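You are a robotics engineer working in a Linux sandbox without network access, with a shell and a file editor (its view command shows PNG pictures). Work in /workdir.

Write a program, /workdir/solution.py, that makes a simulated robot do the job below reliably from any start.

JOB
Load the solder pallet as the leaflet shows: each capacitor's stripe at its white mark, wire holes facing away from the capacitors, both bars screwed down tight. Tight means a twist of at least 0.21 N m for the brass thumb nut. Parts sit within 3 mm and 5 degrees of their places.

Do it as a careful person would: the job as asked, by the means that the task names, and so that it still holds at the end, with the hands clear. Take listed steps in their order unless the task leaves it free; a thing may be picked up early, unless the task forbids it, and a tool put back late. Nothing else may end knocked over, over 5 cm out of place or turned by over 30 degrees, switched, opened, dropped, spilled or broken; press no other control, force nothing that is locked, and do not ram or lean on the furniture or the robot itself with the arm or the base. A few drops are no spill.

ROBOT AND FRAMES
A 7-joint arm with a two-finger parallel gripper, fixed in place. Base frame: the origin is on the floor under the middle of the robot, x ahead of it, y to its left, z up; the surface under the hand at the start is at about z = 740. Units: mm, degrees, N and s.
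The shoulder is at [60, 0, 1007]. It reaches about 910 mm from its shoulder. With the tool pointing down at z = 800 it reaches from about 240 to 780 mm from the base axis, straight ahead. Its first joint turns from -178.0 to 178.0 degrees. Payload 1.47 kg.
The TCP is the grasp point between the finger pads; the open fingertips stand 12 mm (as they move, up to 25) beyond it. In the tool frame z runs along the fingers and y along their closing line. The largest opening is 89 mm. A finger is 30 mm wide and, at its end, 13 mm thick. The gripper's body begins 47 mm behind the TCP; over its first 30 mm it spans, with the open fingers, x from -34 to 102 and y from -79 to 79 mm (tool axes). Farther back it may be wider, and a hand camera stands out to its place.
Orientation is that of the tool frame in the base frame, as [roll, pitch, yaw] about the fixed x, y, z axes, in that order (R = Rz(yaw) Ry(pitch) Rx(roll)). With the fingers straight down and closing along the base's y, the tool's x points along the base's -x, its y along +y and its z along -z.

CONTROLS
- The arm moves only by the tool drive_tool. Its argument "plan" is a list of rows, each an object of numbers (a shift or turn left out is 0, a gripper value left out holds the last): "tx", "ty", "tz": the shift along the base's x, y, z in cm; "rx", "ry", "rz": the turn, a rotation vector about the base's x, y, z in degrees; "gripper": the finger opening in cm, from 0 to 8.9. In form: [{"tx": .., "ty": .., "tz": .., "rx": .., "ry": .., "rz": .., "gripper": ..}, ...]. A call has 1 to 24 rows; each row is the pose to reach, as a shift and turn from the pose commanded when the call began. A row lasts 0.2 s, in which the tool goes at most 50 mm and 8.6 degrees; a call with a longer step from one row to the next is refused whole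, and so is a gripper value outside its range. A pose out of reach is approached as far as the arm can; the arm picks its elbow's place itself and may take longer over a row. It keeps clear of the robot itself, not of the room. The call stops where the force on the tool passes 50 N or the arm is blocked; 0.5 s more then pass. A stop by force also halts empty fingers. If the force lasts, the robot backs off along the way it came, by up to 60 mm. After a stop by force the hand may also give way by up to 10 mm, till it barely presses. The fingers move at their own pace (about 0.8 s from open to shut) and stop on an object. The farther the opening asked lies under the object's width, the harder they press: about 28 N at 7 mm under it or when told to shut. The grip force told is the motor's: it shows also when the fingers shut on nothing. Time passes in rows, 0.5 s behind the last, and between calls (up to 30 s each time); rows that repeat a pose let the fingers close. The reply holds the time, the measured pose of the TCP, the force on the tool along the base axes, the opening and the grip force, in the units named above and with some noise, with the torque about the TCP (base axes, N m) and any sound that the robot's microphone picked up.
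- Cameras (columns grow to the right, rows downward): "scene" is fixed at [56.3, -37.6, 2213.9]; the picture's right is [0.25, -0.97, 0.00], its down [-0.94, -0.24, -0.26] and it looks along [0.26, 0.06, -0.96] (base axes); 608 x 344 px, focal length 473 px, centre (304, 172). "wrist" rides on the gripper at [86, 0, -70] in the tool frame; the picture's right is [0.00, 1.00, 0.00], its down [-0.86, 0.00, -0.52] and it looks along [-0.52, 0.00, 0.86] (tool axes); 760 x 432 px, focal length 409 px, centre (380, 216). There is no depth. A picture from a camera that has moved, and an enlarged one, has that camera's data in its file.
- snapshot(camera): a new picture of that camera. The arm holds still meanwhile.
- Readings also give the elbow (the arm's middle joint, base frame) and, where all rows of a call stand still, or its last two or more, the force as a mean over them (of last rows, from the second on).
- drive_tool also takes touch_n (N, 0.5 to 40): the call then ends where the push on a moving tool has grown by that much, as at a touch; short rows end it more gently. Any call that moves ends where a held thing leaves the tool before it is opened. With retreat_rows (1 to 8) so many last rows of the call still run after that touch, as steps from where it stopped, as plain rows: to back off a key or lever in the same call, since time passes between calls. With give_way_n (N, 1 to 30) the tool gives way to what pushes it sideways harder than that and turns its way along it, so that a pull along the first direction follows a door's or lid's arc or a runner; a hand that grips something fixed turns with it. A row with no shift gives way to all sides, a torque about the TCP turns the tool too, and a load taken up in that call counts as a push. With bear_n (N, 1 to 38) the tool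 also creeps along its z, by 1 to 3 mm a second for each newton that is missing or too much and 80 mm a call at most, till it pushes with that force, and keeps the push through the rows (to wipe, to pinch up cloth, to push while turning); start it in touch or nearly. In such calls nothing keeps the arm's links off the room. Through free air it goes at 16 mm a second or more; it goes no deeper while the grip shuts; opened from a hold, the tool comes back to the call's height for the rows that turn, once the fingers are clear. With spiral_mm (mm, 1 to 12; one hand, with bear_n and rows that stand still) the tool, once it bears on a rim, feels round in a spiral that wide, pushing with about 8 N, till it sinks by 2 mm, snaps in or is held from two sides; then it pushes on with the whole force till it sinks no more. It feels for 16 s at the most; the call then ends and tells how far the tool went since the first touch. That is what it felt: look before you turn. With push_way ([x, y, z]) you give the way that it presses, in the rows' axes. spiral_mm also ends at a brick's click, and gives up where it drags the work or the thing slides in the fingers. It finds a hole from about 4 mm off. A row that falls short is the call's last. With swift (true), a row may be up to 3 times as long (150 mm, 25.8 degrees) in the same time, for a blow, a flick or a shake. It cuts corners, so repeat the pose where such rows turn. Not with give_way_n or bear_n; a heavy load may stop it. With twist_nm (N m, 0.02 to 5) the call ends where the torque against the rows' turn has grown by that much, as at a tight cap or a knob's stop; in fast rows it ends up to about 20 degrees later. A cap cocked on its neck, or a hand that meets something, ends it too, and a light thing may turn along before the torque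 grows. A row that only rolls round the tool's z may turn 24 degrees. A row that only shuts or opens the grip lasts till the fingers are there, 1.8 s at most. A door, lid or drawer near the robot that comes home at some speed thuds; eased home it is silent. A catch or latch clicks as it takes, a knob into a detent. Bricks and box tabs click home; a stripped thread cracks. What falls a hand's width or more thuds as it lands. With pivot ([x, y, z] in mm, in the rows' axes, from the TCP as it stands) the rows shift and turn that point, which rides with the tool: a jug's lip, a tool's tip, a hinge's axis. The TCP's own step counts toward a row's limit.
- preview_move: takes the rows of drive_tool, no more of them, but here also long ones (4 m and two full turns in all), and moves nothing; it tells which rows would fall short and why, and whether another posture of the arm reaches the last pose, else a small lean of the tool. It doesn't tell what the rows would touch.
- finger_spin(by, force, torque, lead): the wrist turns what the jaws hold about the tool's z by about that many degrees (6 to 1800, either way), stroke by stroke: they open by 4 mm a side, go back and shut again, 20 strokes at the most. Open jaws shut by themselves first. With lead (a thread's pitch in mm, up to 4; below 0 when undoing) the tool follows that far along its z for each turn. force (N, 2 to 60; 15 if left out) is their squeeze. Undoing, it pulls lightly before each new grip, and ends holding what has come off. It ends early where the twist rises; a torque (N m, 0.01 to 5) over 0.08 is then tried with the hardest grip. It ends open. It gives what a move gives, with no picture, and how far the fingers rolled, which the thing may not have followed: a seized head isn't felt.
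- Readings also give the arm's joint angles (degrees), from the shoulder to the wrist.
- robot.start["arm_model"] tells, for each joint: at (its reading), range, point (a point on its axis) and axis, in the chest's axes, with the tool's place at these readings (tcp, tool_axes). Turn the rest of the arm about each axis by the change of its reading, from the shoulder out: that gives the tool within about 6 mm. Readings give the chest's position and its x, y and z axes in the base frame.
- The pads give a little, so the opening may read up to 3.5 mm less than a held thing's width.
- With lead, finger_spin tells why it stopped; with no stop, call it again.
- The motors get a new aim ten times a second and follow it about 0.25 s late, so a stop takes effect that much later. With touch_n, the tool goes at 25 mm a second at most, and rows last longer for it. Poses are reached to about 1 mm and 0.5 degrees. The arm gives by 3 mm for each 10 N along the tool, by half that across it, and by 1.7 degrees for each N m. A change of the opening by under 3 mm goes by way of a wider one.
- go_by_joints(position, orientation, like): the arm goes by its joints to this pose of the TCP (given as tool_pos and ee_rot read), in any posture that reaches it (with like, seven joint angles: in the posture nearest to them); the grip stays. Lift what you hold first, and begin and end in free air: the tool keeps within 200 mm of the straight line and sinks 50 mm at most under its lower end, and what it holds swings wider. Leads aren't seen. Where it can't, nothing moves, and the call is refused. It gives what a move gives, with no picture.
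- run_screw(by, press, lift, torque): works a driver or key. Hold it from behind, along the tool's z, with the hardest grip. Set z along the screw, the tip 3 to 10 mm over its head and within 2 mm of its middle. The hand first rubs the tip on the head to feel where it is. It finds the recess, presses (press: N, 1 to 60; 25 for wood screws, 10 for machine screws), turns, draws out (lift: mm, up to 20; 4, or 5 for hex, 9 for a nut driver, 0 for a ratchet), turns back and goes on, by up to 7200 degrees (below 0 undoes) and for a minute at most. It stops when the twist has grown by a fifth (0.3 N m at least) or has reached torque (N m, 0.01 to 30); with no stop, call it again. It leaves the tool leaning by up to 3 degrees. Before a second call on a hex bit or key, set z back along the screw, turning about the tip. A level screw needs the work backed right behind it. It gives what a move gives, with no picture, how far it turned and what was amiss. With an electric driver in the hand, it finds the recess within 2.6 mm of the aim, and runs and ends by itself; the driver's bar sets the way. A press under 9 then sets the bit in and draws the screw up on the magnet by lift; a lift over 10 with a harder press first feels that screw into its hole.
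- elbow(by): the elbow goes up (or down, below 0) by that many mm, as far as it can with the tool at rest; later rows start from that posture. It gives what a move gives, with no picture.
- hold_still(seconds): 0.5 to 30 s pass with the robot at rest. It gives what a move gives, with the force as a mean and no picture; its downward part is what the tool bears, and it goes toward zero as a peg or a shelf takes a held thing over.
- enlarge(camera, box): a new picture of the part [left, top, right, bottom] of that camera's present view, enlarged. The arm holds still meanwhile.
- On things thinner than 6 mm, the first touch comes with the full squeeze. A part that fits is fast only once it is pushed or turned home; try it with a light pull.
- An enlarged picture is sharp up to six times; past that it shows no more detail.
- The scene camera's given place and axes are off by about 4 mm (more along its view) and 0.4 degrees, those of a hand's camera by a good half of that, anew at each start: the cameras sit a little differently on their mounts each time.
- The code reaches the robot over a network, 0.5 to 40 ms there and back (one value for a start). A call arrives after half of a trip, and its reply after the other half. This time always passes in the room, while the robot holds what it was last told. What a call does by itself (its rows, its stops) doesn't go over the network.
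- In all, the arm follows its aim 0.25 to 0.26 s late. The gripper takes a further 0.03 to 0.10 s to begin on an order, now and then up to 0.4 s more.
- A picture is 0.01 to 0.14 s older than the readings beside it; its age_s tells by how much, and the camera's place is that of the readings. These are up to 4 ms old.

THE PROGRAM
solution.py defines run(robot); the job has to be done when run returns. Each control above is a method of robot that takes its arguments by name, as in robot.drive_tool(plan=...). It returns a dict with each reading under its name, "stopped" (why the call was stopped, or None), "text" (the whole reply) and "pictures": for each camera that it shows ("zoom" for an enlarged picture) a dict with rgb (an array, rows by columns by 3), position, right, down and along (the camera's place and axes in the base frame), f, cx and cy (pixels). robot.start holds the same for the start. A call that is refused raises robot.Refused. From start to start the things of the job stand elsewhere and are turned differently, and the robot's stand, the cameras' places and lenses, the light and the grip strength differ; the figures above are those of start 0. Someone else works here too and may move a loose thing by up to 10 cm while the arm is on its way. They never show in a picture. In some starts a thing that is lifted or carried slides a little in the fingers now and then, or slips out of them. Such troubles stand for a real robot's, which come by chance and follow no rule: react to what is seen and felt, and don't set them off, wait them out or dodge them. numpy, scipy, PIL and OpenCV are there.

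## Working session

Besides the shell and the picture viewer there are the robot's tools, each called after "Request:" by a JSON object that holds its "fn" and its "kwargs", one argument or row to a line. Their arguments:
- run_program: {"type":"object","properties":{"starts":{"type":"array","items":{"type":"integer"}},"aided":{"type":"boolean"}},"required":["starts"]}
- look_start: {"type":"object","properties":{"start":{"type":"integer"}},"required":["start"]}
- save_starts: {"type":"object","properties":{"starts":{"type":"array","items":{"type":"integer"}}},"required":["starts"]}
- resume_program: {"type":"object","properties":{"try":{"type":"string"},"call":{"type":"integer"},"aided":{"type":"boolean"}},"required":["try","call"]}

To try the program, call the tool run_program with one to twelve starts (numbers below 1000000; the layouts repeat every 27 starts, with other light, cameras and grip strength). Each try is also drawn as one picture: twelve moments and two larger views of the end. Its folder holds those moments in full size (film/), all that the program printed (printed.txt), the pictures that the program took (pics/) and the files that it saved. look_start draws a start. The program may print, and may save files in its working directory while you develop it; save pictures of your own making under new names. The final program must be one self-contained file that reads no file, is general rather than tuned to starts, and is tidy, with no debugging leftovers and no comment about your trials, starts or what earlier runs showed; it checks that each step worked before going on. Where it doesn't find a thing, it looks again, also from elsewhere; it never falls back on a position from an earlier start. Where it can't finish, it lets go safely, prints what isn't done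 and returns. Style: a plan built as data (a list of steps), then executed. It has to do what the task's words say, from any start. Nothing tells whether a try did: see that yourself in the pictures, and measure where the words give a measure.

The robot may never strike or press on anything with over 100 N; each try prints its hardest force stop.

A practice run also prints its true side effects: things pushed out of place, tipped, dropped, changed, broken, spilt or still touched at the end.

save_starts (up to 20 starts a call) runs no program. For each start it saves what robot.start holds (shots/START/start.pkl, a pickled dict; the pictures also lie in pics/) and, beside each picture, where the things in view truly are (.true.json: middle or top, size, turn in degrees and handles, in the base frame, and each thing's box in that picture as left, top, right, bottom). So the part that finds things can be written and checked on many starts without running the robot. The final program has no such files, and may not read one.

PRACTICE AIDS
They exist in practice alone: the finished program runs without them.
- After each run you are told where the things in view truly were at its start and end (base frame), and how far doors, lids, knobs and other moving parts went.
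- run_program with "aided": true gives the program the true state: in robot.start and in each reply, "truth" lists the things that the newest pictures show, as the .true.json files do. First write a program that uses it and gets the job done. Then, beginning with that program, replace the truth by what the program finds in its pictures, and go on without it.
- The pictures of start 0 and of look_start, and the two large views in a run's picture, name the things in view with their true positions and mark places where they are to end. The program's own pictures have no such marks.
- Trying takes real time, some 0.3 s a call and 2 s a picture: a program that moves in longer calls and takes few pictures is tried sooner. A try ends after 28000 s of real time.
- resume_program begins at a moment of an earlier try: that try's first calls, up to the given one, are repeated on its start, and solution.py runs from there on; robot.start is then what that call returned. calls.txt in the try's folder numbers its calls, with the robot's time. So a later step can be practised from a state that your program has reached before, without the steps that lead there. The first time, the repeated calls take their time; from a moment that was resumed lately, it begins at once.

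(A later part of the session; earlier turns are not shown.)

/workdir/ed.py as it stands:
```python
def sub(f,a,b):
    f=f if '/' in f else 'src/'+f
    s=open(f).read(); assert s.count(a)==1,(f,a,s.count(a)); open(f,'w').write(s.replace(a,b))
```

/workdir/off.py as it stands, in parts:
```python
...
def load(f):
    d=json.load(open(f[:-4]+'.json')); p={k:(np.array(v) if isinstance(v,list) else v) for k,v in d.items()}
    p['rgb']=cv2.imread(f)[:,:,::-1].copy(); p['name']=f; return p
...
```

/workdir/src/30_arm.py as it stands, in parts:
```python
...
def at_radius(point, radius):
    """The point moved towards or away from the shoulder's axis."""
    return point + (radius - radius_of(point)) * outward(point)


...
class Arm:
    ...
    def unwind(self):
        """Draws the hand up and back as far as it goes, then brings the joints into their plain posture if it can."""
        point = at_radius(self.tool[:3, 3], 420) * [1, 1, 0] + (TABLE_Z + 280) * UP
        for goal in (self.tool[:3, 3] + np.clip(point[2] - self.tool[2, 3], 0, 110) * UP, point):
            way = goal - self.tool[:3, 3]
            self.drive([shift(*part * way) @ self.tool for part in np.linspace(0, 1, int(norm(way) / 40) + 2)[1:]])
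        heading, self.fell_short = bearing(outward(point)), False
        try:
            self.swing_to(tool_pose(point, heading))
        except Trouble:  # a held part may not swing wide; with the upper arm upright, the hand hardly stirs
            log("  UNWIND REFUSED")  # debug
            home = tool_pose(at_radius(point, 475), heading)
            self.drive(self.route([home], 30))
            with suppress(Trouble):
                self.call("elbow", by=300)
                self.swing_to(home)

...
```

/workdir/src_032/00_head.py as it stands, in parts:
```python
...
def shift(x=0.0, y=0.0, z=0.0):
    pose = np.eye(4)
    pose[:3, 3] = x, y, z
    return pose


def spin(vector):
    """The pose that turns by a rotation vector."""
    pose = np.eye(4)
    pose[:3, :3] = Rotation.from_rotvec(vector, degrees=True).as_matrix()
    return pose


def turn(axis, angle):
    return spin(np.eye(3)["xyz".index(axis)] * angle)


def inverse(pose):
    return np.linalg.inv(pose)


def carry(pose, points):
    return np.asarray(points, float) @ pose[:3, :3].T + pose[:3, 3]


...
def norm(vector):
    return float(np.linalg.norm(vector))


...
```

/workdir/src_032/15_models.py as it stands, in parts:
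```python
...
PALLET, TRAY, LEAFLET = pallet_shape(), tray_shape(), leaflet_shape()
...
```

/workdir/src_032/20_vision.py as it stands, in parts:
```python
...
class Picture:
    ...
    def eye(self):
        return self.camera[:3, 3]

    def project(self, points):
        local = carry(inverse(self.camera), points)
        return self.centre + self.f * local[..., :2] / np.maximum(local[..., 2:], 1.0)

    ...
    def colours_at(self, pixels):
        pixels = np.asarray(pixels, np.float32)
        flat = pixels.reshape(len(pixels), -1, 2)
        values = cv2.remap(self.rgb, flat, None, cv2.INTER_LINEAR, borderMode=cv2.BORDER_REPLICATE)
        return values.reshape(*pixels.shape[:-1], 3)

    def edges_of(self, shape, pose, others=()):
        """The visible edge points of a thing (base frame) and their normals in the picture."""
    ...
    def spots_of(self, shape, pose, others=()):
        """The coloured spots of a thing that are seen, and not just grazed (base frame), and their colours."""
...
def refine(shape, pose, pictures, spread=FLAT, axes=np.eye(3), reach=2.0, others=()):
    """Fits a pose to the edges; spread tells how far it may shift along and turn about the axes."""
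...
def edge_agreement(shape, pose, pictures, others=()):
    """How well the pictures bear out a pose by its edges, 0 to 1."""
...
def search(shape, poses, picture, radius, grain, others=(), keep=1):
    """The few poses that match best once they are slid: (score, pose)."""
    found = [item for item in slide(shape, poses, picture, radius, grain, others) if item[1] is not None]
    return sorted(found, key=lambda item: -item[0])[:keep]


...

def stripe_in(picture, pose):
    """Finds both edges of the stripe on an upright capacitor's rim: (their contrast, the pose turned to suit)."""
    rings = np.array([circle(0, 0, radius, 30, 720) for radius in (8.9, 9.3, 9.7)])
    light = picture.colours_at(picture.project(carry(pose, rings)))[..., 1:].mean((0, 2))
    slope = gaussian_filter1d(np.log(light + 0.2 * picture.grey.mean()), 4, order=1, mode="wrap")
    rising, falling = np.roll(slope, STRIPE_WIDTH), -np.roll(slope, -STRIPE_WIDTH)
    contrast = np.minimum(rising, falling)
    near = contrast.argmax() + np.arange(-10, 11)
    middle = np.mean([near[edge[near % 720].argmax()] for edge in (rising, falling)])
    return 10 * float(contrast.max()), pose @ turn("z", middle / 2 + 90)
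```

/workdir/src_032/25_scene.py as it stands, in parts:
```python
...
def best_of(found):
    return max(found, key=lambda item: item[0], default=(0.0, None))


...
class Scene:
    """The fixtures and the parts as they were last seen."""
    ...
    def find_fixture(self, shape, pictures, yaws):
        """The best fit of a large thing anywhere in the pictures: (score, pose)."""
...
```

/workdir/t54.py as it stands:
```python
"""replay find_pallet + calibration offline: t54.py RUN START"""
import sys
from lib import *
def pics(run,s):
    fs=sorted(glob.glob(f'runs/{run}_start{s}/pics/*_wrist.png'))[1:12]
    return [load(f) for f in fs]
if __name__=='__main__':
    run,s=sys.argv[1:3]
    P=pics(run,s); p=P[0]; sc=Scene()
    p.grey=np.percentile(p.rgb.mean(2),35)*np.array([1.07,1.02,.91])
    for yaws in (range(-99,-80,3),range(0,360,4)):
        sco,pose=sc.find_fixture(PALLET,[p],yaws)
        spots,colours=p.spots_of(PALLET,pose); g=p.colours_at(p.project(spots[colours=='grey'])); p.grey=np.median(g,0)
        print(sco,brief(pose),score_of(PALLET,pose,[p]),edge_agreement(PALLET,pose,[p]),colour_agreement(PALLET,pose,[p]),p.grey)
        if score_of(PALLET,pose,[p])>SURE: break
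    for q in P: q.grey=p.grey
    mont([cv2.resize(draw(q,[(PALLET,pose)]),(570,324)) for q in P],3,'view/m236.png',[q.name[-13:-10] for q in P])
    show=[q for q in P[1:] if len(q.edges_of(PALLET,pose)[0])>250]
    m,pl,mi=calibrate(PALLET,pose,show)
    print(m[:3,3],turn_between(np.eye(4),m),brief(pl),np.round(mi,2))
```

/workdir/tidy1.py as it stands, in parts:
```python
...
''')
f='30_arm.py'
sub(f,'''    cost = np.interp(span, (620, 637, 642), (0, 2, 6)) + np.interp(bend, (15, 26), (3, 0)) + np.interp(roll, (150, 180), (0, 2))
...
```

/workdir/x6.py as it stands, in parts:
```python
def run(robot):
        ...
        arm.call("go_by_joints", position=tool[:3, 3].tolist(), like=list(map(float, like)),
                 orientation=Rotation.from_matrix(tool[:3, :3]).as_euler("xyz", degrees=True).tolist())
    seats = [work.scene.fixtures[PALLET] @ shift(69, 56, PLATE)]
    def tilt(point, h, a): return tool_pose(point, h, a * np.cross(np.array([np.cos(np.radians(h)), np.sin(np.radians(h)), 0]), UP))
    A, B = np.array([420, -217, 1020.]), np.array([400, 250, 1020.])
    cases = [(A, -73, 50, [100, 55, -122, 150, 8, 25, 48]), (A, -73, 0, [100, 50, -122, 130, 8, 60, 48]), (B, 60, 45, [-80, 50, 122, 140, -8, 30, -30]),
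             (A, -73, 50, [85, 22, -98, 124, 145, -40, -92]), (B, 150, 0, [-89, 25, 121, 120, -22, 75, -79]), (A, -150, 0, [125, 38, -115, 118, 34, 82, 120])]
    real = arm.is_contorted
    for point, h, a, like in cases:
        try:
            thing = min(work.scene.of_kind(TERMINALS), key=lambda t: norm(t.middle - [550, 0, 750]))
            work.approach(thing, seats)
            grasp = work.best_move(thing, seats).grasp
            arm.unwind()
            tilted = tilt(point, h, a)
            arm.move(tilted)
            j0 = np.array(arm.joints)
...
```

Request:
{"fn": "resume_program", "kwargs": {
  "try": "032_start232",
  "call": 4
}}

```text
start 232: the program ran to its end; ended at 462 s after 237 calls; force stops 0; side effects: none; picture: runs/038_start232/film.png
truly, at the start (base frame, mm): small circuit board middle [338.0, -393.0, 753.0], turned -93.0 degrees; small circuit board middle [324.0, -220.0, 753.0], turned -91.0 degrees; small circuit board middle [444.0, -404.0, 753.0], turned -90.0 degrees; small circuit board middle [432.0, -249.0, 753.0], turned -98.0 degrees; blue power relay middle [280.0, 452.0, 755.0], turned -23.0 degrees; blue power relay middle [653.0, 429.0, 755.0], turned 120.0 degrees; black power relay middle [401.0, 384.0, 767.0], turned -180.0 degrees; black power relay middle [671.0, 277.0, 755.0], turned -30.0 degrees; capacitor middle [527.0, 262.0, 767.0], turned -142.0 degrees; capacitor middle [492.0, 311.0, 767.0], turned -125.0 degrees; capacitor middle [460.0, 256.0, 767.0], turned -115.0 degrees; capacitor middle [358.0, 223.0, 767.0], turned -76.0 degrees; terminal block middle [497.0, 447.0, 750.0], turned 176.0 degrees; terminal block middle [581.0, -33.0, 750.0], turned 118.0 degrees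; terminal block middle [268.0, 363.0, 750.0], turned -147.0 degrees; terminal block middle [289.0, 231.0, 750.0], turned 129.0 degrees
truly, at the end (base frame, mm): small circuit board middle [338.0, -393.0, 753.0], turned -93.0 degrees; small circuit board middle [324.0, -220.0, 753.0], turned -91.0 degrees; small circuit board middle [444.0, -404.0, 753.0], turned -90.0 degrees; small circuit board middle [432.0, -249.0, 753.0], turned -98.0 degrees; blue power relay middle [280.0, 452.0, 755.0], turned -23.0 degrees; blue power relay middle [653.0, 429.0, 755.0], turned 120.0 degrees; black power relay middle [401.0, 384.0, 767.0], turned -180.0 degrees; black power relay middle [671.0, 277.0, 755.0], turned -30.0 degrees; capacitor middle [527.0, 262.0, 767.0], turned -142.0 degrees; capacitor middle [492.0, 311.0, 767.0], turned -125.0 degrees; capacitor middle [460.0, 256.0, 767.0], turned -115.0 degrees; capacitor middle [358.0, 223.0, 767.0], turned -76.0 degrees; terminal block middle [497.0, 447.0, 750.0], turned 176.0 degrees; terminal block middle [631.0, 49.0, 750.0], turned 0.0 degrees; terminal block middle [268.0, 363.0, 750.0], turned -147.0 degrees; terminal block middle [289.0, 231.0, 750.0], turned 129.0 degrees
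```

```bash
cd /workdir && grep -E "^(AT|EMPTY|to|REFUSED|STEP|UNWOUND|TROUBLE|  UNWIND)" runs/038_start232/log.txt | cut -c1-300; grep -A4 "UNWIND REF" runs/038_start232/log.txt | sed 's/{.*}//' | cut -c1-170
```

```text
EMPTY [ 102.   54. -122.  153.   12.   26.   44.]
AT [ 104.   52. -124.  153.    7.   26.   48.] (419.9 -217.0 1021.6 | -73.3 lean 49.9) 26.00
  UNWIND REFUSED
UNWOUND [ 103.    1. -134.  109.    1.   72.   -0.] (466.5 -245.0 1019.8 | -31.2 lean 0.1) 26.00
  UNWIND REFUSED
EMPTY [  81.   24. -122.  119.   20.   75.   25.]
AT [  86.   21. -126.  120.   18.   74.   27.] (420.4 -217.7 1019.5 | -72.8 lean 0.2) 25.90
  UNWIND REFUSED
UNWOUND [ 63.   0. -94. 108.   0.  72.  -0.] (467.2 -246.2 1019.5 | -31.2 lean 0.5) 25.90
  UNWIND REFUSED
EMPTY [-107.   45.  135.  157.  -22.   19.  -14.]
AT [-101.   50.  128.  156.  -38.   22.   -4.] (401.5 249.7 1018.1 | 59.9 lean 45.1) 14.00
  UNWIND REFUSED
UNWOUND [-97.   1. 133. 109.  -1.  72.   1.] (443.1 280.9 1019.8 | 36.2 lean 0.1) 14.00
  UNWIND REFUSED
EMPTY [ 86.  19. -97. 124. 140. -42. -87.]
TROUBLE the arm fell short
  UNWIND REFUSED
EMPTY [-71.  26. 118. 118. -24.  76. -94.]
AT [ -24.  -19.   53.  119.   16.   74. -127.] (399.7 251.4 1022.8 | 149.8 lean 0.2) 14.10
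UNWOUND [ 32. -11.   4. 120.   1.  71.  -1.] (397.5 249.3 1020.2 | 36.5 lean 0.3) 14.10
EMPTY [  95.   17. -132.  120.   13.   73.  108.]
AT [  92.   18. -129.  119.   14.   73.  106.] (422.0 -220.5 1021.1 | -149.6 lean 0.1) 14.00
  UNWIND REFUSED
UNWOUND [  97.    1. -128.  109.    1.   72.   -0.] (465.5 -247.1 1020.0 | -31.5 lean 0.1) 14.00
  UNWIND REFUSED
  UNWIND REFUSED
   #45 110.60 drive_tool 9  (467.2 -246.5 1019.6 | -31.1 lean 0.1) gap 26.00 F [0.1, 0.0, -0.9] q [ 103    0 -135  109    0   72    0]   
   #46 111.40 elbow 0  (466.9 -246.5 1019.3 | -31.2 lean 0.1) gap 26.00 F [0.0, 0.1, 0.4] q [ 103    1 -135  109    0   72    0]   
   #47 114.80 go_by_joints 0  (466.5 -245.0 1019.8 | -31.2 lean 0.1) gap 26.00 F [-0.6, -0.1, 0.5] q [ 103    1 -134  109    1   72    0]   clock: 114.8; tool_pos: [466.5
UNWOUND [ 103.    1. -134.  109.    1.   72.   -0.] (466.5 -245.0 1019.8 | -31.2 lean 0.1) 26.00
--
  UNWIND REFUSED
   #50 117.50 drive_tool 2  (466.9 -244.9 1020.5 | -31.2 lean 0.1) gap 26.00 F [-0.3, -1.1, 0.3] q [  98    1 -130  109    1   72    0]   
   #51 118.30 elbow 0  (466.4 -245.2 1019.3 | -31.2 lean 0.1) gap 26.00 F [0.4, 0.1, -1.2] q [  98    1 -130  109    1   72   -1]   
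   #52 121.60 go_by_joints 0  (466.9 -245.2 1019.8 | -31.2 lean 0.0) gap 26.00 F [0.1, 0.6, -0.4] q [  98    1 -129  109    1   72    0]   clock: 121.6; tool_pos: [466.9,
   #53 122.40 elbow 0  (466.9 -245.2 1019.7 | -31.2 lean 0.1) gap 26.00 F [-1.0, -0.3, -0.1] q [  98    1 -129  109    1   72    0]   
--
  UNWIND REFUSED
   #84 176.40 drive_tool 6  (466.7 -245.3 1020.2 | -31.1 lean 0.6) gap 25.90 F [0.4, -0.3, 0.2] q [  85    2 -116  109    2   71   -1]   
   #85 177.20 elbow 0  (467.0 -246.4 1019.8 | -31.3 lean 0.5) gap 25.90 F [-0.4, 0.8, 0.4] q [  85    2 -116  109    1   71   -1]   
   #86 180.40 go_by_joints 0  (467.2 -246.2 1019.5 | -31.2 lean 0.5) gap 25.90 F [0.2, 1.4, -0.4] q [ 63   0 -94 108   0  72   0]   clock: 180.4; tool_pos: [467.2, -246.2
UNWOUND [ 63.   0. -94. 108.   0.  72.  -0.] (467.2 -246.2 1019.5 | -31.2 lean 0.5) 25.90
--
  UNWIND REFUSED
   #89 183.30 drive_tool 2  (466.8 -245.5 1019.9 | -30.8 lean 0.2) gap 25.90 F [-0.6, 0.6, 0.0] q [ 64   5 -97 109   5  72  -4]   
   #90 184.10 elbow 0  (467.0 -245.2 1019.8 | -30.8 lean 0.2) gap 25.90 F [0.2, 0.9, -0.3] q [ 64   5 -97 109   5  72  -4]   
   #91 186.90 go_by_joints 0  (466.9 -245.7 1020.3 | -31.0 lean 0.2) gap 25.90 F [-0.5, 0.0, 0.1] q [ 13  -1 -44 109  -1  72   0]   clock: 186.9; tool_pos: [466.9, -245.7
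   #92 187.70 elbow 0  (466.7 -245.8 1019.9 | -31.0 lean 0.2) gap 25.90 F [0.0, 1.2, -0.3] q [ 13  -1 -44 109  -1  72   0]   
--
  UNWIND REFUSED
   #122 255.10 drive_tool 7  (442.7 280.7 1021.8 | 36.2 lean 0.2) gap 14.00 F [-0.9, -0.8, 0.8] q [-76   2 113 108  -1  72   1]   
   #123 255.90 elbow 0  (443.2 280.5 1020.6 | 36.2 lean 0.1) gap 14.00 F [-0.4, -0.1, 0.6] q [-76   1 113 109  -1  72   1]   
   #124 258.90 go_by_joints 0  (443.1 280.9 1019.8 | 36.2 lean 0.1) gap 14.00 F [-0.1, 0.5, -0.7] q [-97   1 133 109  -1  72   1]   clock: 258.9; tool_pos: [443.1, 280.9,
UNWOUND [-97.   1. 133. 109.  -1.  72.   1.] (443.1 280.9 1019.8 | 36.2 lean 0.1) 14.00
--
  UNWIND REFUSED
   #127 261.90 drive_tool 2  (444.0 281.8 1020.2 | 36.2 lean 0.1) gap 14.00 F [-0.1, 1.1, 0.1] q [-92   1 129 109  -1  72   0]   
   #128 262.70 elbow 0  (444.0 281.9 1020.3 | 36.2 lean 0.1) gap 14.00 F [-0.5, 0.1, -0.2] q [-92   1 129 109  -1  72   0]   
   #129 266.00 go_by_joints 0  (443.1 281.0 1020.2 | 36.2 lean 0.1) gap 14.00 F [0.0, -0.7, -0.1] q [-92   1 128 109  -1  72   1]   clock: 266.0; tool_pos: [443.1, 281.0,
   #130 266.80 elbow 0  (443.1 281.0 1020.1 | 36.2 lean 0.1) gap 14.00 F [0.3, -0.1, 0.4] q [-92   1 128 109  -1  72   1]   
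--
  UNWIND REFUSED
   #156 323.50 drive_tool 8  (439.7 -231.1 1020.1 | -16.0 lean 27.9) gap 22.70 F [0.0, -0.1, -0.9] q [ 42  18 -72 101 176 -54 174]   
   #157 324.40 elbow 0  (439.3 -231.4 1019.9 | -16.1 lean 27.9) gap 22.70 F [-0.2, -0.2, 0.2] q [ 42  18 -73 101 176 -54 174]   
   #158 329.60 go_by_joints 0  (465.9 -247.0 1020.4 | -31.5 lean 0.2) gap 22.70 F [0.6, 0.4, 0.1] q [-26   0  -6 109   0  72   0]   clock: 329.6; tool_pos: [465.9, -247.0
   #159 333.40 drive_tool 14  (630.4 50.9 832.4 | 0.2 lean 0.2) gap 60.40 F [0.7, 0.0, -0.4] q [ -7  29  14 102  -9  50  11]   
--
  UNWIND REFUSED
   #209 427.60 drive_tool 16  (465.6 -246.9 1020.5 | -31.8 lean 0.1) gap 14.00 F [0.7, 0.1, 0.3] q [  97    1 -129  109    1   72    0]   
   #210 428.40 elbow 0  (465.5 -246.7 1020.6 | -31.9 lean 0.2) gap 14.00 F [0.8, 0.2, 0.5] q [  97    1 -129  109    1   72    0]   
   #211 431.70 go_by_joints 0  (465.5 -247.1 1020.0 | -31.5 lean 0.1) gap 14.00 F [0.1, 0.2, 0.0] q [  97    1 -128  109    1   72    0]   clock: 431.7; tool_pos: [465.5,
UNWOUND [  97.    1. -128.  109.    1.   72.   -0.] (465.5 -247.1 1020.0 | -31.5 lean 0.1) 14.00
--
  UNWIND REFUSED
   #214 434.50 drive_tool 2  (466.4 -247.8 1020.0 | -31.4 lean 0.1) gap 14.00 F [-0.2, 0.0, -0.2] q [  92    1 -124  109    1   72    0]   
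   #215 435.40 elbow 0  (465.9 -247.5 1019.9 | -31.4 lean 0.4) gap 14.00 F [0.1, -0.7, 0.3] q [  92    1 -124  109    1   71   -1]   
   #216 438.50 go_by_joints 0  (465.9 -247.6 1020.2 | -31.4 lean 0.1) gap 14.00 F [0.5, -0.3, 0.1] q [ 110    1 -142  109    0   72    0]   clock: 438.5; tool_pos: [465.9
   #217 439.40 elbow 0  (465.9 -247.6 1020.1 | -31.4 lean 0.1) gap 14.00 F [0.5, 0.0, -0.5] q [ 110    1 -141  109    0   72    0]   
```

```bash
cd /workdir && python - <<'E'
from ed import sub
sub('30_arm.py','at_radius(point, 475)','at_radius(point, 460)')
sub('30_arm.py','with the upper arm upright, the hand hardly stirs','with the upper arm nearly upright, it hardly stirs')
E
sed -i 's/for point, h, a, like in cases:/for point, h, a, like in cases[:3] + cases[5:]:/' x6.py; python build.py x6.py; grep -n "def fit_nearby" -A22 src/*.py; grep -n "def best_of" -A5 src/*.py
```

```text
2221 lines
src/25_scene.py:69:def fit_nearby(shape, pose, picture, others):
src/25_scene.py-70-    """Fits a board or the pallet round its known pose, and more widely if that is not clear: (agreement, pose)."""
src/25_scene.py-71-    def fitted(start):
src/25_scene.py-72-        seen = refine(shape, start, [picture], (1.5, 1.5, 0, 0, 0, 0.7), reach=1.8, others=others)
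src/25_scene.py-73-        return edge_agreement(shape, seen, [picture], others), seen
src/25_scene.py-74-
src/25_scene.py-75-    fits = [fitted(pose)]
src/25_scene.py-76-    if fits[0][0] < CLEAR:
src/25_scene.py-77-        turns = [pose @ turn("z", angle) for angle in range(-3, 4)]
src/25_scene.py-78-        fits += [fitted(fitted(start)[1]) for _, start in search(shape, turns, picture, 12, 0.8, others, keep=3)]
src/25_scene.py-79-    return best_of(fits)
src/25_scene.py-80-
src/25_scene.py-81-
src/25_scene.py-82-class Scene:
src/25_scene.py-83-    """The fixtures and the parts as they were last seen."""
src/25_scene.py-84-
src/25_scene.py-85-    def __init__(self):
src/25_scene.py-86-        self.fixtures = {}
src/25_scene.py-87-        self.things = []
src/25_scene.py-88-        self.mat = None  # the outline of as much of the table's mat as has been seen
src/25_scene.py-89-        self.mirages = []  # kinds and places of what turned out to be nothing
src/25_scene.py-90-        self.ground = np.full(MAP_SIZE, TABLE_Z, np.float32)
src/25_scene.py-91-
src/25_scene.py:65:def best_of(found):
src/25_scene.py-66-    return max(found, key=lambda item: item[0], default=(0.0, None))
src/25_scene.py-67-
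src/25_scene.py-68-
src/25_scene.py-69-def fit_nearby(shape, pose, picture, others):
src/25_scene.py-70-    """Fits a board or the pallet round its known pose, and more widely if that is not clear: (agreement, pose)."""
```

Request:
{"fn": "resume_program", "kwargs": {
  "try": "032_start232",
  "call": 4
}}

```text
start 232: the program ran to its end; ended at 322 s after 182 calls; force stops 0; side effects: none; picture: runs/039_start232/film.png
truly, at the start (base frame, mm): small circuit board middle [338.0, -393.0, 753.0], turned -93.0 degrees; small circuit board middle [324.0, -220.0, 753.0], turned -91.0 degrees; small circuit board middle [444.0, -404.0, 753.0], turned -90.0 degrees; small circuit board middle [432.0, -249.0, 753.0], turned -98.0 degrees; blue power relay middle [280.0, 452.0, 755.0], turned -23.0 degrees; blue power relay middle [653.0, 429.0, 755.0], turned 120.0 degrees; black power relay middle [401.0, 384.0, 767.0], turned -180.0 degrees; black power relay middle [671.0, 277.0, 755.0], turned -30.0 degrees; capacitor middle [527.0, 262.0, 767.0], turned -142.0 degrees; capacitor middle [492.0, 311.0, 767.0], turned -125.0 degrees; capacitor middle [460.0, 256.0, 767.0], turned -115.0 degrees; capacitor middle [358.0, 223.0, 767.0], turned -76.0 degrees; terminal block middle [497.0, 447.0, 750.0], turned 176.0 degrees; terminal block middle [581.0, -33.0, 750.0], turned 118.0 degrees; terminal block middle [268.0, 363.0, 750.0], turned -147.0 degrees; terminal block middle [289.0, 231.0, 750.0], turned 129.0 degrees
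truly, at the end (base frame, mm): small circuit board middle [338.0, -393.0, 753.0], turned -93.0 degrees; small circuit board middle [324.0, -220.0, 753.0], turned -91.0 degrees; small circuit board middle [444.0, -404.0, 753.0], turned -90.0 degrees; small circuit board middle [432.0, -249.0, 753.0], turned -98.0 degrees; blue power relay middle [280.0, 452.0, 755.0], turned -23.0 degrees; blue power relay middle [653.0, 429.0, 755.0], turned 120.0 degrees; black power relay middle [401.0, 384.0, 767.0], turned -180.0 degrees; black power relay middle [671.0, 277.0, 755.0], turned -30.0 degrees; capacitor middle [527.0, 262.0, 767.0], turned -142.0 degrees; capacitor middle [492.0, 311.0, 767.0], turned -125.0 degrees; capacitor middle [460.0, 256.0, 767.0], turned -115.0 degrees; capacitor middle [358.0, 223.0, 767.0], turned -76.0 degrees; terminal block middle [497.0, 447.0, 750.0], turned 176.0 degrees; terminal block middle [631.0, 51.0, 750.0], turned -150.0 degrees; terminal block middle [268.0, 363.0, 750.0], turned -147.0 degrees; terminal block middle [289.0, 231.0, 750.0], turned 129.0 degrees
```

```bash
cd /workdir && grep -E "^(AT|EMPTY|to|REFUSED|STEP|UNWOUND|TROUBLE|  UNWIND)" runs/039_start232/log.txt | cut -c1-300; grep -A3 "UNWIND REF" runs/039_start232/log.txt | sed 's/{.*}//' | cut -c1-140
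```

```text
EMPTY [ 102.   54. -122.  153.   12.   26.   44.]
AT [ 104.   52. -124.  153.    7.   26.   48.] (419.8 -215.9 1020.7 | -72.9 lean 49.9) 25.90
  UNWIND REFUSED
UNWOUND [ 105.    5. -138.  112.    3.   72.   -3.] (454.5 -235.9 1019.9 | -31.0 lean 0.2) 25.90
  UNWIND REFUSED
EMPTY [  82.   23. -122.  119.   20.   75.   25.]
AT [  85.   21. -124.  119.   18.   74.   27.] (421.7 -217.2 1020.5 | -72.8 lean 0.3) 26.10
  UNWIND REFUSED
UNWOUND [  87.    8. -120.  112.    7.   72.   -5.] (453.9 -235.0 1018.3 | -31.2 lean 0.1) 26.10
  UNWIND REFUSED
EMPTY [-108.   45.  136.  157.  -19.   18.  -17.]
AT [-19. -45.  40. 150.  77.  54. -83.] (401.7 251.1 1019.3 | 59.7 lean 45.0) 25.80
UNWOUND [ 34. -11.   2. 120.   0.  71.  -0.] (398.5 248.2 1019.0 | 36.3 lean 0.2) 25.80
EMPTY [  97.   17. -133.  120.   13.   72.  108.]
AT [  93.   18. -131.  120.   14.   73.  107.] (419.4 -215.7 1020.3 | -150.0 lean 0.1) 26.00
  UNWIND REFUSED
UNWOUND [ 100.    5. -132.  112.    4.   71.   -3.] (454.4 -237.3 1018.6 | -31.2 lean 0.1) 26.00
  UNWIND REFUSED
  UNWIND REFUSED
   #46 111.80 drive_tool 9  (454.6 -236.1 1020.0 | -30.9 lean 0.4) gap 25.90 F [0.2, 0.5, 0.8] q [ 105    4 -138  112    3   72   -3]   
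   #47 112.70 elbow 0  (454.5 -235.9 1019.9 | -31.0 lean 0.2) gap 25.90 F [0.4, 0.3, 0.4] q [ 105    5 -138  112    3   72   -3]   
UNWOUND [ 105.    5. -138.  112.    3.   72.   -3.] (454.5 -235.9 1019.9 | -31.0 lean 0.2) 25.90
--
  UNWIND REFUSED
   #50 115.20 drive_tool 2  (454.9 -235.5 1020.9 | -30.9 lean 0.2) gap 25.90 F [-0.2, -0.1, -0.3] q [ 105    5 -138  112    3   72   -3]   
   #51 116.10 elbow 0  (454.8 -235.5 1020.7 | -30.9 lean 0.1) gap 25.90 F [-0.5, 0.1, 0.5] q [ 105    5 -138  112    3   72   -3]   
   #52 116.90 elbow 0  (454.8 -235.4 1020.7 | -30.9 lean 0.2) gap 25.90 F [0.3, 0.0, -0.3] q [ 105    5 -138  112    3   72   -3]   
--
  UNWIND REFUSED
   #83 170.80 drive_tool 6  (454.2 -235.0 1018.6 | -31.1 lean 0.0) gap 26.10 F [-0.6, 0.4, -0.4] q [  87    8 -120  112    7   72   -5]   
   #84 171.60 elbow 0  (453.9 -235.0 1018.3 | -31.2 lean 0.1) gap 26.10 F [0.3, -0.4, 0.2] q [  87    8 -120  112    7   72   -5]   
UNWOUND [  87.    8. -120.  112.    7.   72.   -5.] (453.9 -235.0 1018.3 | -31.2 lean 0.1) 26.10
--
  UNWIND REFUSED
   #87 174.50 drive_tool 2  (455.1 -237.1 1019.5 | -31.0 lean 0.1) gap 26.10 F [0.1, 0.2, -0.8] q [  87    7 -120  112    6   72   -5]   
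   #88 175.30 elbow 0  (454.7 -237.0 1019.3 | -31.0 lean 0.1) gap 26.10 F [-1.4, 0.7, 0.3] q [  87    7 -120  112    6   72   -5]   
   #89 176.10 elbow 0  (454.7 -237.0 1019.3 | -31.0 lean 0.1) gap 26.10 F [1.1, 1.1, 0.0] q [  87    7 -120  112    6   72   -5]   
--
  UNWIND REFUSED
   #153 295.10 drive_tool 16  (454.5 -237.3 1018.7 | -31.1 lean 0.0) gap 26.00 F [-0.5, -0.1, -0.8] q [ 100    5 -132  112    4   71   -3]  
   #154 295.90 elbow 0  (454.4 -237.3 1018.6 | -31.2 lean 0.1) gap 26.00 F [-0.5, -0.2, -0.7] q [ 100    5 -132  112    4   71   -3]   
UNWOUND [ 100.    5. -132.  112.    4.   71.   -3.] (454.4 -237.3 1018.6 | -31.2 lean 0.1) 26.00
--
  UNWIND REFUSED
   #157 298.60 drive_tool 2  (455.4 -237.1 1021.4 | -31.2 lean 0.0) gap 26.00 F [-0.1, 0.3, -0.4] q [ 102    5 -135  112    4   72   -3]   
   #158 299.40 elbow 0  (455.2 -237.1 1021.0 | -31.2 lean 0.1) gap 26.00 F [0.5, -0.3, 0.5] q [ 102    5 -135  112    4   72   -3]   
   #159 300.20 elbow 0  (455.2 -237.0 1020.9 | -31.2 lean 0.1) gap 26.00 F [-0.7, 0.5, -0.3] q [ 102    5 -135  112    4   72   -3]   
```

```bash
cd /workdir && cat > t56.py <<'E'
"""old and new calibration on every recorded survey, with random camera offsets: t56.py K N"""
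import sys,pickle,os
from t54 import *
old=calibrate
exec(open('newcal.py').read()); new=calibrate
k,n=map(int,sys.argv[1:3]); which=sys.argv[3]
dirs=[d for d in sorted(glob.glob('runs/0*_start*')) if '025'<=d[5:8]<='032']
if len(sys.argv)>4: dirs=[d for d in dirs if d.split('start')[1] in sys.argv[4].split(',')]*8
cache=pickle.load(open(f'first{k}.pkl','rb')) if os.path.exists(f'first{k}.pkl') else {}
rng=np.random.default_rng(k)
for d in dirs[k::n]:
    run,s=d[5:8],d.split('start')[1]
    P=pics(run,s); p=P[0]; sc=Scene()
    if abs(P[1].eye[2]-1160)>15: print(run,s,'second look'); continue
    if d not in cache:
        p.grey=np.percentile(p.rgb.mean(2),35)*np.array([1.07,1.02,.91])
        sco,pose=sc.find_fixture(PALLET,[p],range(-99,-80,3))
        spots,colours=p.spots_of(PALLET,pose); g=p.colours_at(p.project(spots[colours=='grey']))
        cache[d]=pose,np.median(g,0); pickle.dump(cache,open(f'first{k}.pkl','wb'))
    pose,grey=cache[d]
    for q in P: q.grey=grey
    off=rng.normal(0,1.0,3); out=f'{run} {s:>3}'
    for f in [dict(o=old,n=new)[c] for c in which]:
        for q in P: q.camera=shift(*-off)@q.told
        show=[q for q in P[1:] if len(q.edges_of(PALLET,pose)[0])>250]
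        t=time.time(); m,pl,mi=f(PALLET,pose,show)
        ag=np.mean([edge_agreement(PALLET,pl,[q]) for q in show[-4:]])
        out+=' | (%.1f %.1f) med %.2f max %.2f ag %.2f %.0fs'%(*(pl[:2,3]+off[:2]),np.median(mi),max(mi),ag,time.time()-t)
    print(out,flush=True)
E
cat > newcal.py <<'E'
def calibrate(shape, pose, pictures):
    """How the camera really sits on its mount, the pose of a thing that all pictures show, and each one's miss."""
    def poses(values):
        return shift(*values[:3]) @ spin(values[3:6]), shift(*values[6:8]) @ pose @ turn("z", values[8])

    def misses(values):
        mount, thing = poses(values)
        for picture, camera in zip(pictures, cameras):
            picture.camera = camera @ mount
        return [((picture.project(carry(thing, points)) - pixels) / scale).ravel() / np.sqrt(len(points))
                for picture, (points, pixels, scale) in zip(pictures, seen)]

    def residuals(values):
        weighted = [miss / doubt for miss, doubt in zip(misses(values), doubts)]
        return np.concatenate([values[:6] / [3, 3, 3, 0.25, 0.25, 0.25], *weighted])

    def fitted(start, picture):
        for reach in (2.5, 1.5):
            start = refine(shape, start, [picture], (3, 3, 3, 0.5, 0.5, 0.7), reach=reach)
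        return edge_agreement(shape, start, [picture]), start

    def sighting(expected, picture, radius):
        """Points of the thing with their pixels and scale, by its best fit in one picture."""
        starts = [expected]
        if radius:
            slid = search(shape, [expected], picture, radius, 1.2)[0][1]
            depths = [shift(*depth * picture.camera[:3, 2]) @ slid for depth in (-8, -4, 0, 4, 8)]
            starts += [start for _, start in search(shape, depths, picture, 8, 1.2, keep=2)]
        found = best_of(fitted(start, picture) for start in starts)[1]
        points = picture.edges_of(shape, found)[0][::5]
        return carry(inverse(found), points), picture.project(points), picture.scale(points)[:, None]

    values, cameras = np.zeros(9), [picture.camera for picture in pictures]
    for radius in (14, 7, 0):
        seen, doubts = [sighting(poses(values)[1], picture, radius) for picture in pictures], np.ones(len(pictures))
        for _ in range(4):
            values = least_squares(residuals, values).x
            doubts = np.hypot(0.2, 0.6 * np.array([norm(miss) for miss in misses(values)]))
    return *poses(values), [norm(miss) for miss in misses(values)]
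E
export OMP_NUM_THREADS=1 OPENBLAS_NUM_THREADS=1; (python t56.py 0 2 on 236 > o0.txt 2>&1 &  python t56.py 1 2 on 236 > o1.txt 2>&1; wait); cat o0.txt o1.txt
```

```text
032 236 | (478.7 68.8) med 1.22 max 3.19 ag 0.43 4s | (476.5 69.2) med 0.34 max 0.46 ag 0.75 12s
032 236 | (476.5 69.2) med 0.33 max 0.42 ag 0.75 3s | (476.5 69.2) med 0.32 max 0.42 ag 0.75 11s
032 236 | (476.9 69.2) med 0.50 max 3.03 ag 0.69 3s | (476.5 69.1) med 0.29 max 0.43 ag 0.75 11s
032 236 | (476.5 69.2) med 0.32 max 3.88 ag 0.76 3s | (476.5 69.2) med 0.31 max 0.40 ag 0.76 11s
032 236 | (478.4 69.2) med 0.51 max 1.80 ag 0.45 4s | (476.5 69.2) med 0.33 max 0.42 ag 0.75 12s
032 236 | (476.5 69.2) med 0.33 max 0.43 ag 0.75 3s | (476.5 69.2) med 0.33 max 0.44 ag 0.75 11s
032 236 | (476.5 69.2) med 0.33 max 0.43 ag 0.75 3s | (476.5 69.2) med 0.33 max 0.42 ag 0.75 11s
032 236 | (480.4 69.1) med 0.56 max 3.53 ag 0.45 3s | (476.5 69.2) med 0.34 max 0.45 ag 0.75 11s
```

```bash
cd /workdir && export OMP_NUM_THREADS=1 OPENBLAS_NUM_THREADS=1; (python t56.py 0 2 on > o0.txt 2>&1 &  python t56.py 1 2 on > o1.txt 2>&1; wait); sort o0.txt o1.txt | wc -l
```

```text
Still running in the background as job /tmp/bash_jobs.1000/00cd003300ff (pid 7715).
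```

```bash
cd /workdir && sed -n 1,64p src/25_scene.py; sed -n 91,122p src/25_scene.py
```

```text
# ---------------------------------------------------------------- what lies where

SURE, AMID_CLUTTER, LIKELY, FAINT = 0.45, 0.38, 0.27, 0.14  # of a score
CLEAR, FIRM = 0.75, 0.52  # of the edges' agreement
BORDER = 18.0  # the table round its mat
MAP_CORNER, MAP_SIZE = np.array([50, -850]), (1100, 1700)


class Thing:
    def __init__(self, kind, pose, score):
        self.kind, self.pose, self.score = kind, pose, score
        self.seated = self.studied = self.laid = False  # laid: set down on its side on purpose
        self.failures, self.tried = 0, []  # the tool poses from which it was to be taken

    @property
    def middle(self):
        return carry(self.pose, self.kind.shape.middle)

    @property
    def sure(self):
        return self.seated or self.studied or self.score >= SURE


def paint_heights(heights, shape, pose, up_to=np.inf):
    """Raises a map of heights (1 mm cells) to the upper side of a thing, or of its lower solids."""
    for solid, planes in zip(shape.solids, shape.planes):
        if solid[:, 2].max() > up_to:
            continue
        cells = carry(pose, solid)[:, :2] - MAP_CORNER
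        low, high = (np.clip(corner, 0, MAP_SIZE).astype(int) for corner in (cells.min(0), cells.max(0) + 2))
        x, y = np.mgrid[low[0]:high[0], low[1]:high[1]] + MAP_CORNER[:, None, None]
        top, bottom = np.full(x.shape, 2000.0), np.zeros(x.shape)
        for a, b, c, d in planes @ inverse(pose):
            level = (0.4 - d - a * x - b * y) / (c if abs(c) > 1e-6 else 1e-6)
            top, bottom = (np.minimum(top, level), bottom) if c >= -1e-6 else (top, np.maximum(bottom, level))
        region = heights[low[0]:high[0], low[1]:high[1]]
        np.maximum(region, np.where(top >= bottom, top - 0.4, 0), out=region, casting="unsafe")


def heights_at(heights, points):
    cells = np.rint(np.asarray(points)[..., :2] - MAP_CORNER).astype(int).clip(0, np.array(MAP_SIZE) - 1)
    return heights[cells[..., 0], cells[..., 1]]


def resting(shape, rest, yaw, point):
    """The pose in which a thing lies in this way with its middle over a point of the floor."""
    pose = turn("z", yaw) @ rest
    return shift(*(point - [*carry(pose, shape.middle)[:2], carry(pose, shape.vertices)[:, 2].min()])) @ pose


def look_alikes(kind, pose):
    """A pose, and those in which the part would look nearly the same, on the same floor."""
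    poses = [pose @ shift(*kind.shape.middle) @ like @ shift(*-kind.shape.middle) for like in (UPRIGHT, *kind.likes)]
    lowest = [carry(other, kind.shape.vertices)[:, 2].min() for other in poses]
    return [shift(z=lowest[0] - low) @ other for other, low in zip(poses, lowest)]


def is_over(shape, pose, point):
    """Whether a point is over a fixture that stands at this pose."""
    return (abs(carry(inverse(pose), point)[:2]) < shape.vertices.max(0)[:2]).all()



    def of_kind(self, kind):
        return [thing for thing in self.things if thing.kind is kind]

    def known(self, kind):
        """How many parts of a kind are known for sure."""
        return sum(thing.sure for thing in self.of_kind(kind))

    def bodies(self, near=None, without=None):
        things = [thing for thing in self.things if near is None or norm(thing.middle - near) < 190]
        return [*self.fixtures.items(), *((thing.kind.shape, thing.pose) for thing in things if thing is not without)]

    def heights(self, without=None):
        heights = self.ground.copy()
        for shape, pose in self.bodies(without=without)[len(self.fixtures):]:
            paint_heights(heights, shape, pose)
        return heights

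    def add_fixture(self, shape, pose):
        self.fixtures[shape] = pose
        self.ground[:] = TABLE_Z
        for body in self.fixtures.items():
            paint_heights(self.ground, *body)

    def shift_fixture(self, shape, pose):
        """Notes a new pose of the pallet or the tray, and takes along what is on it."""
        old = self.fixtures[shape]
        for thing in self.things:
            if is_over(shape, old, thing.middle):
                thing.pose = pose @ inverse(old) @ thing.pose
        self.add_fixture(shape, pose)
```

```bash
cd /workdir; sort o0.txt o1.txt | wc -l; sort o0.txt o1.txt | awk '{ if ($7>0.4 || $9>0.7 || $17>0.4 || $19>0.7 || $3=="second" || $21<0.68) print }'
```

```text
86
025  91 | (426.5 120.2) med 0.19 max 0.75 ag 0.82 3s | (426.5 120.2) med 0.19 max 0.76 ag 0.81 11s
027 150 | (526.1 121.2) med 0.38 max 0.81 ag 0.71 5s | (526.1 121.2) med 0.38 max 0.81 ag 0.71 17s
030 216 | (478.5 20.7) med 0.72 max 3.05 ag 0.66 5s | (477.9 20.9) med 0.28 max 0.44 ag 0.76 22s
030 217 | (527.7 -30.3) med 0.27 max 0.77 ag 0.73 6s | (527.7 -30.3) med 0.27 max 0.77 ag 0.73 22s
```

```bash
cd /workdir && python - <<'E'
from ed import sub
s=open('src/20_vision.py').read()
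a=s.index('def calibrate('); b=s.index('def stripe_in(')
open('src/20_vision.py.new','w').write(s[:a]+open('newcal.py').read()+'\n\n'+s[b:])
E
sleep 100; sort o0.txt o1.txt | wc -l; sort o0.txt o1.txt | awk '{n++; m[n]=$17; if ($17>mm) mm=$17; if ($19>mx) mx=$19; if (ag==""||$21<ag) ag=$21; d=substr($4,2)-substr($14,2); if (d>0.2||d<-0.2) print} END {print n,mm,mx,ag}'; cat /tmp/bash_jobs.1000/00cd003300ff/rc
```

```text
95
030 216 | (478.5 20.7) med 0.72 max 3.05 ag 0.66 5s | (477.9 20.9) med 0.28 max 0.44 ag 0.76 22s
95 0.40 0.81 0.69cat: /tmp/bash_jobs.1000/00cd003300ff/rc: No such file or directory
```

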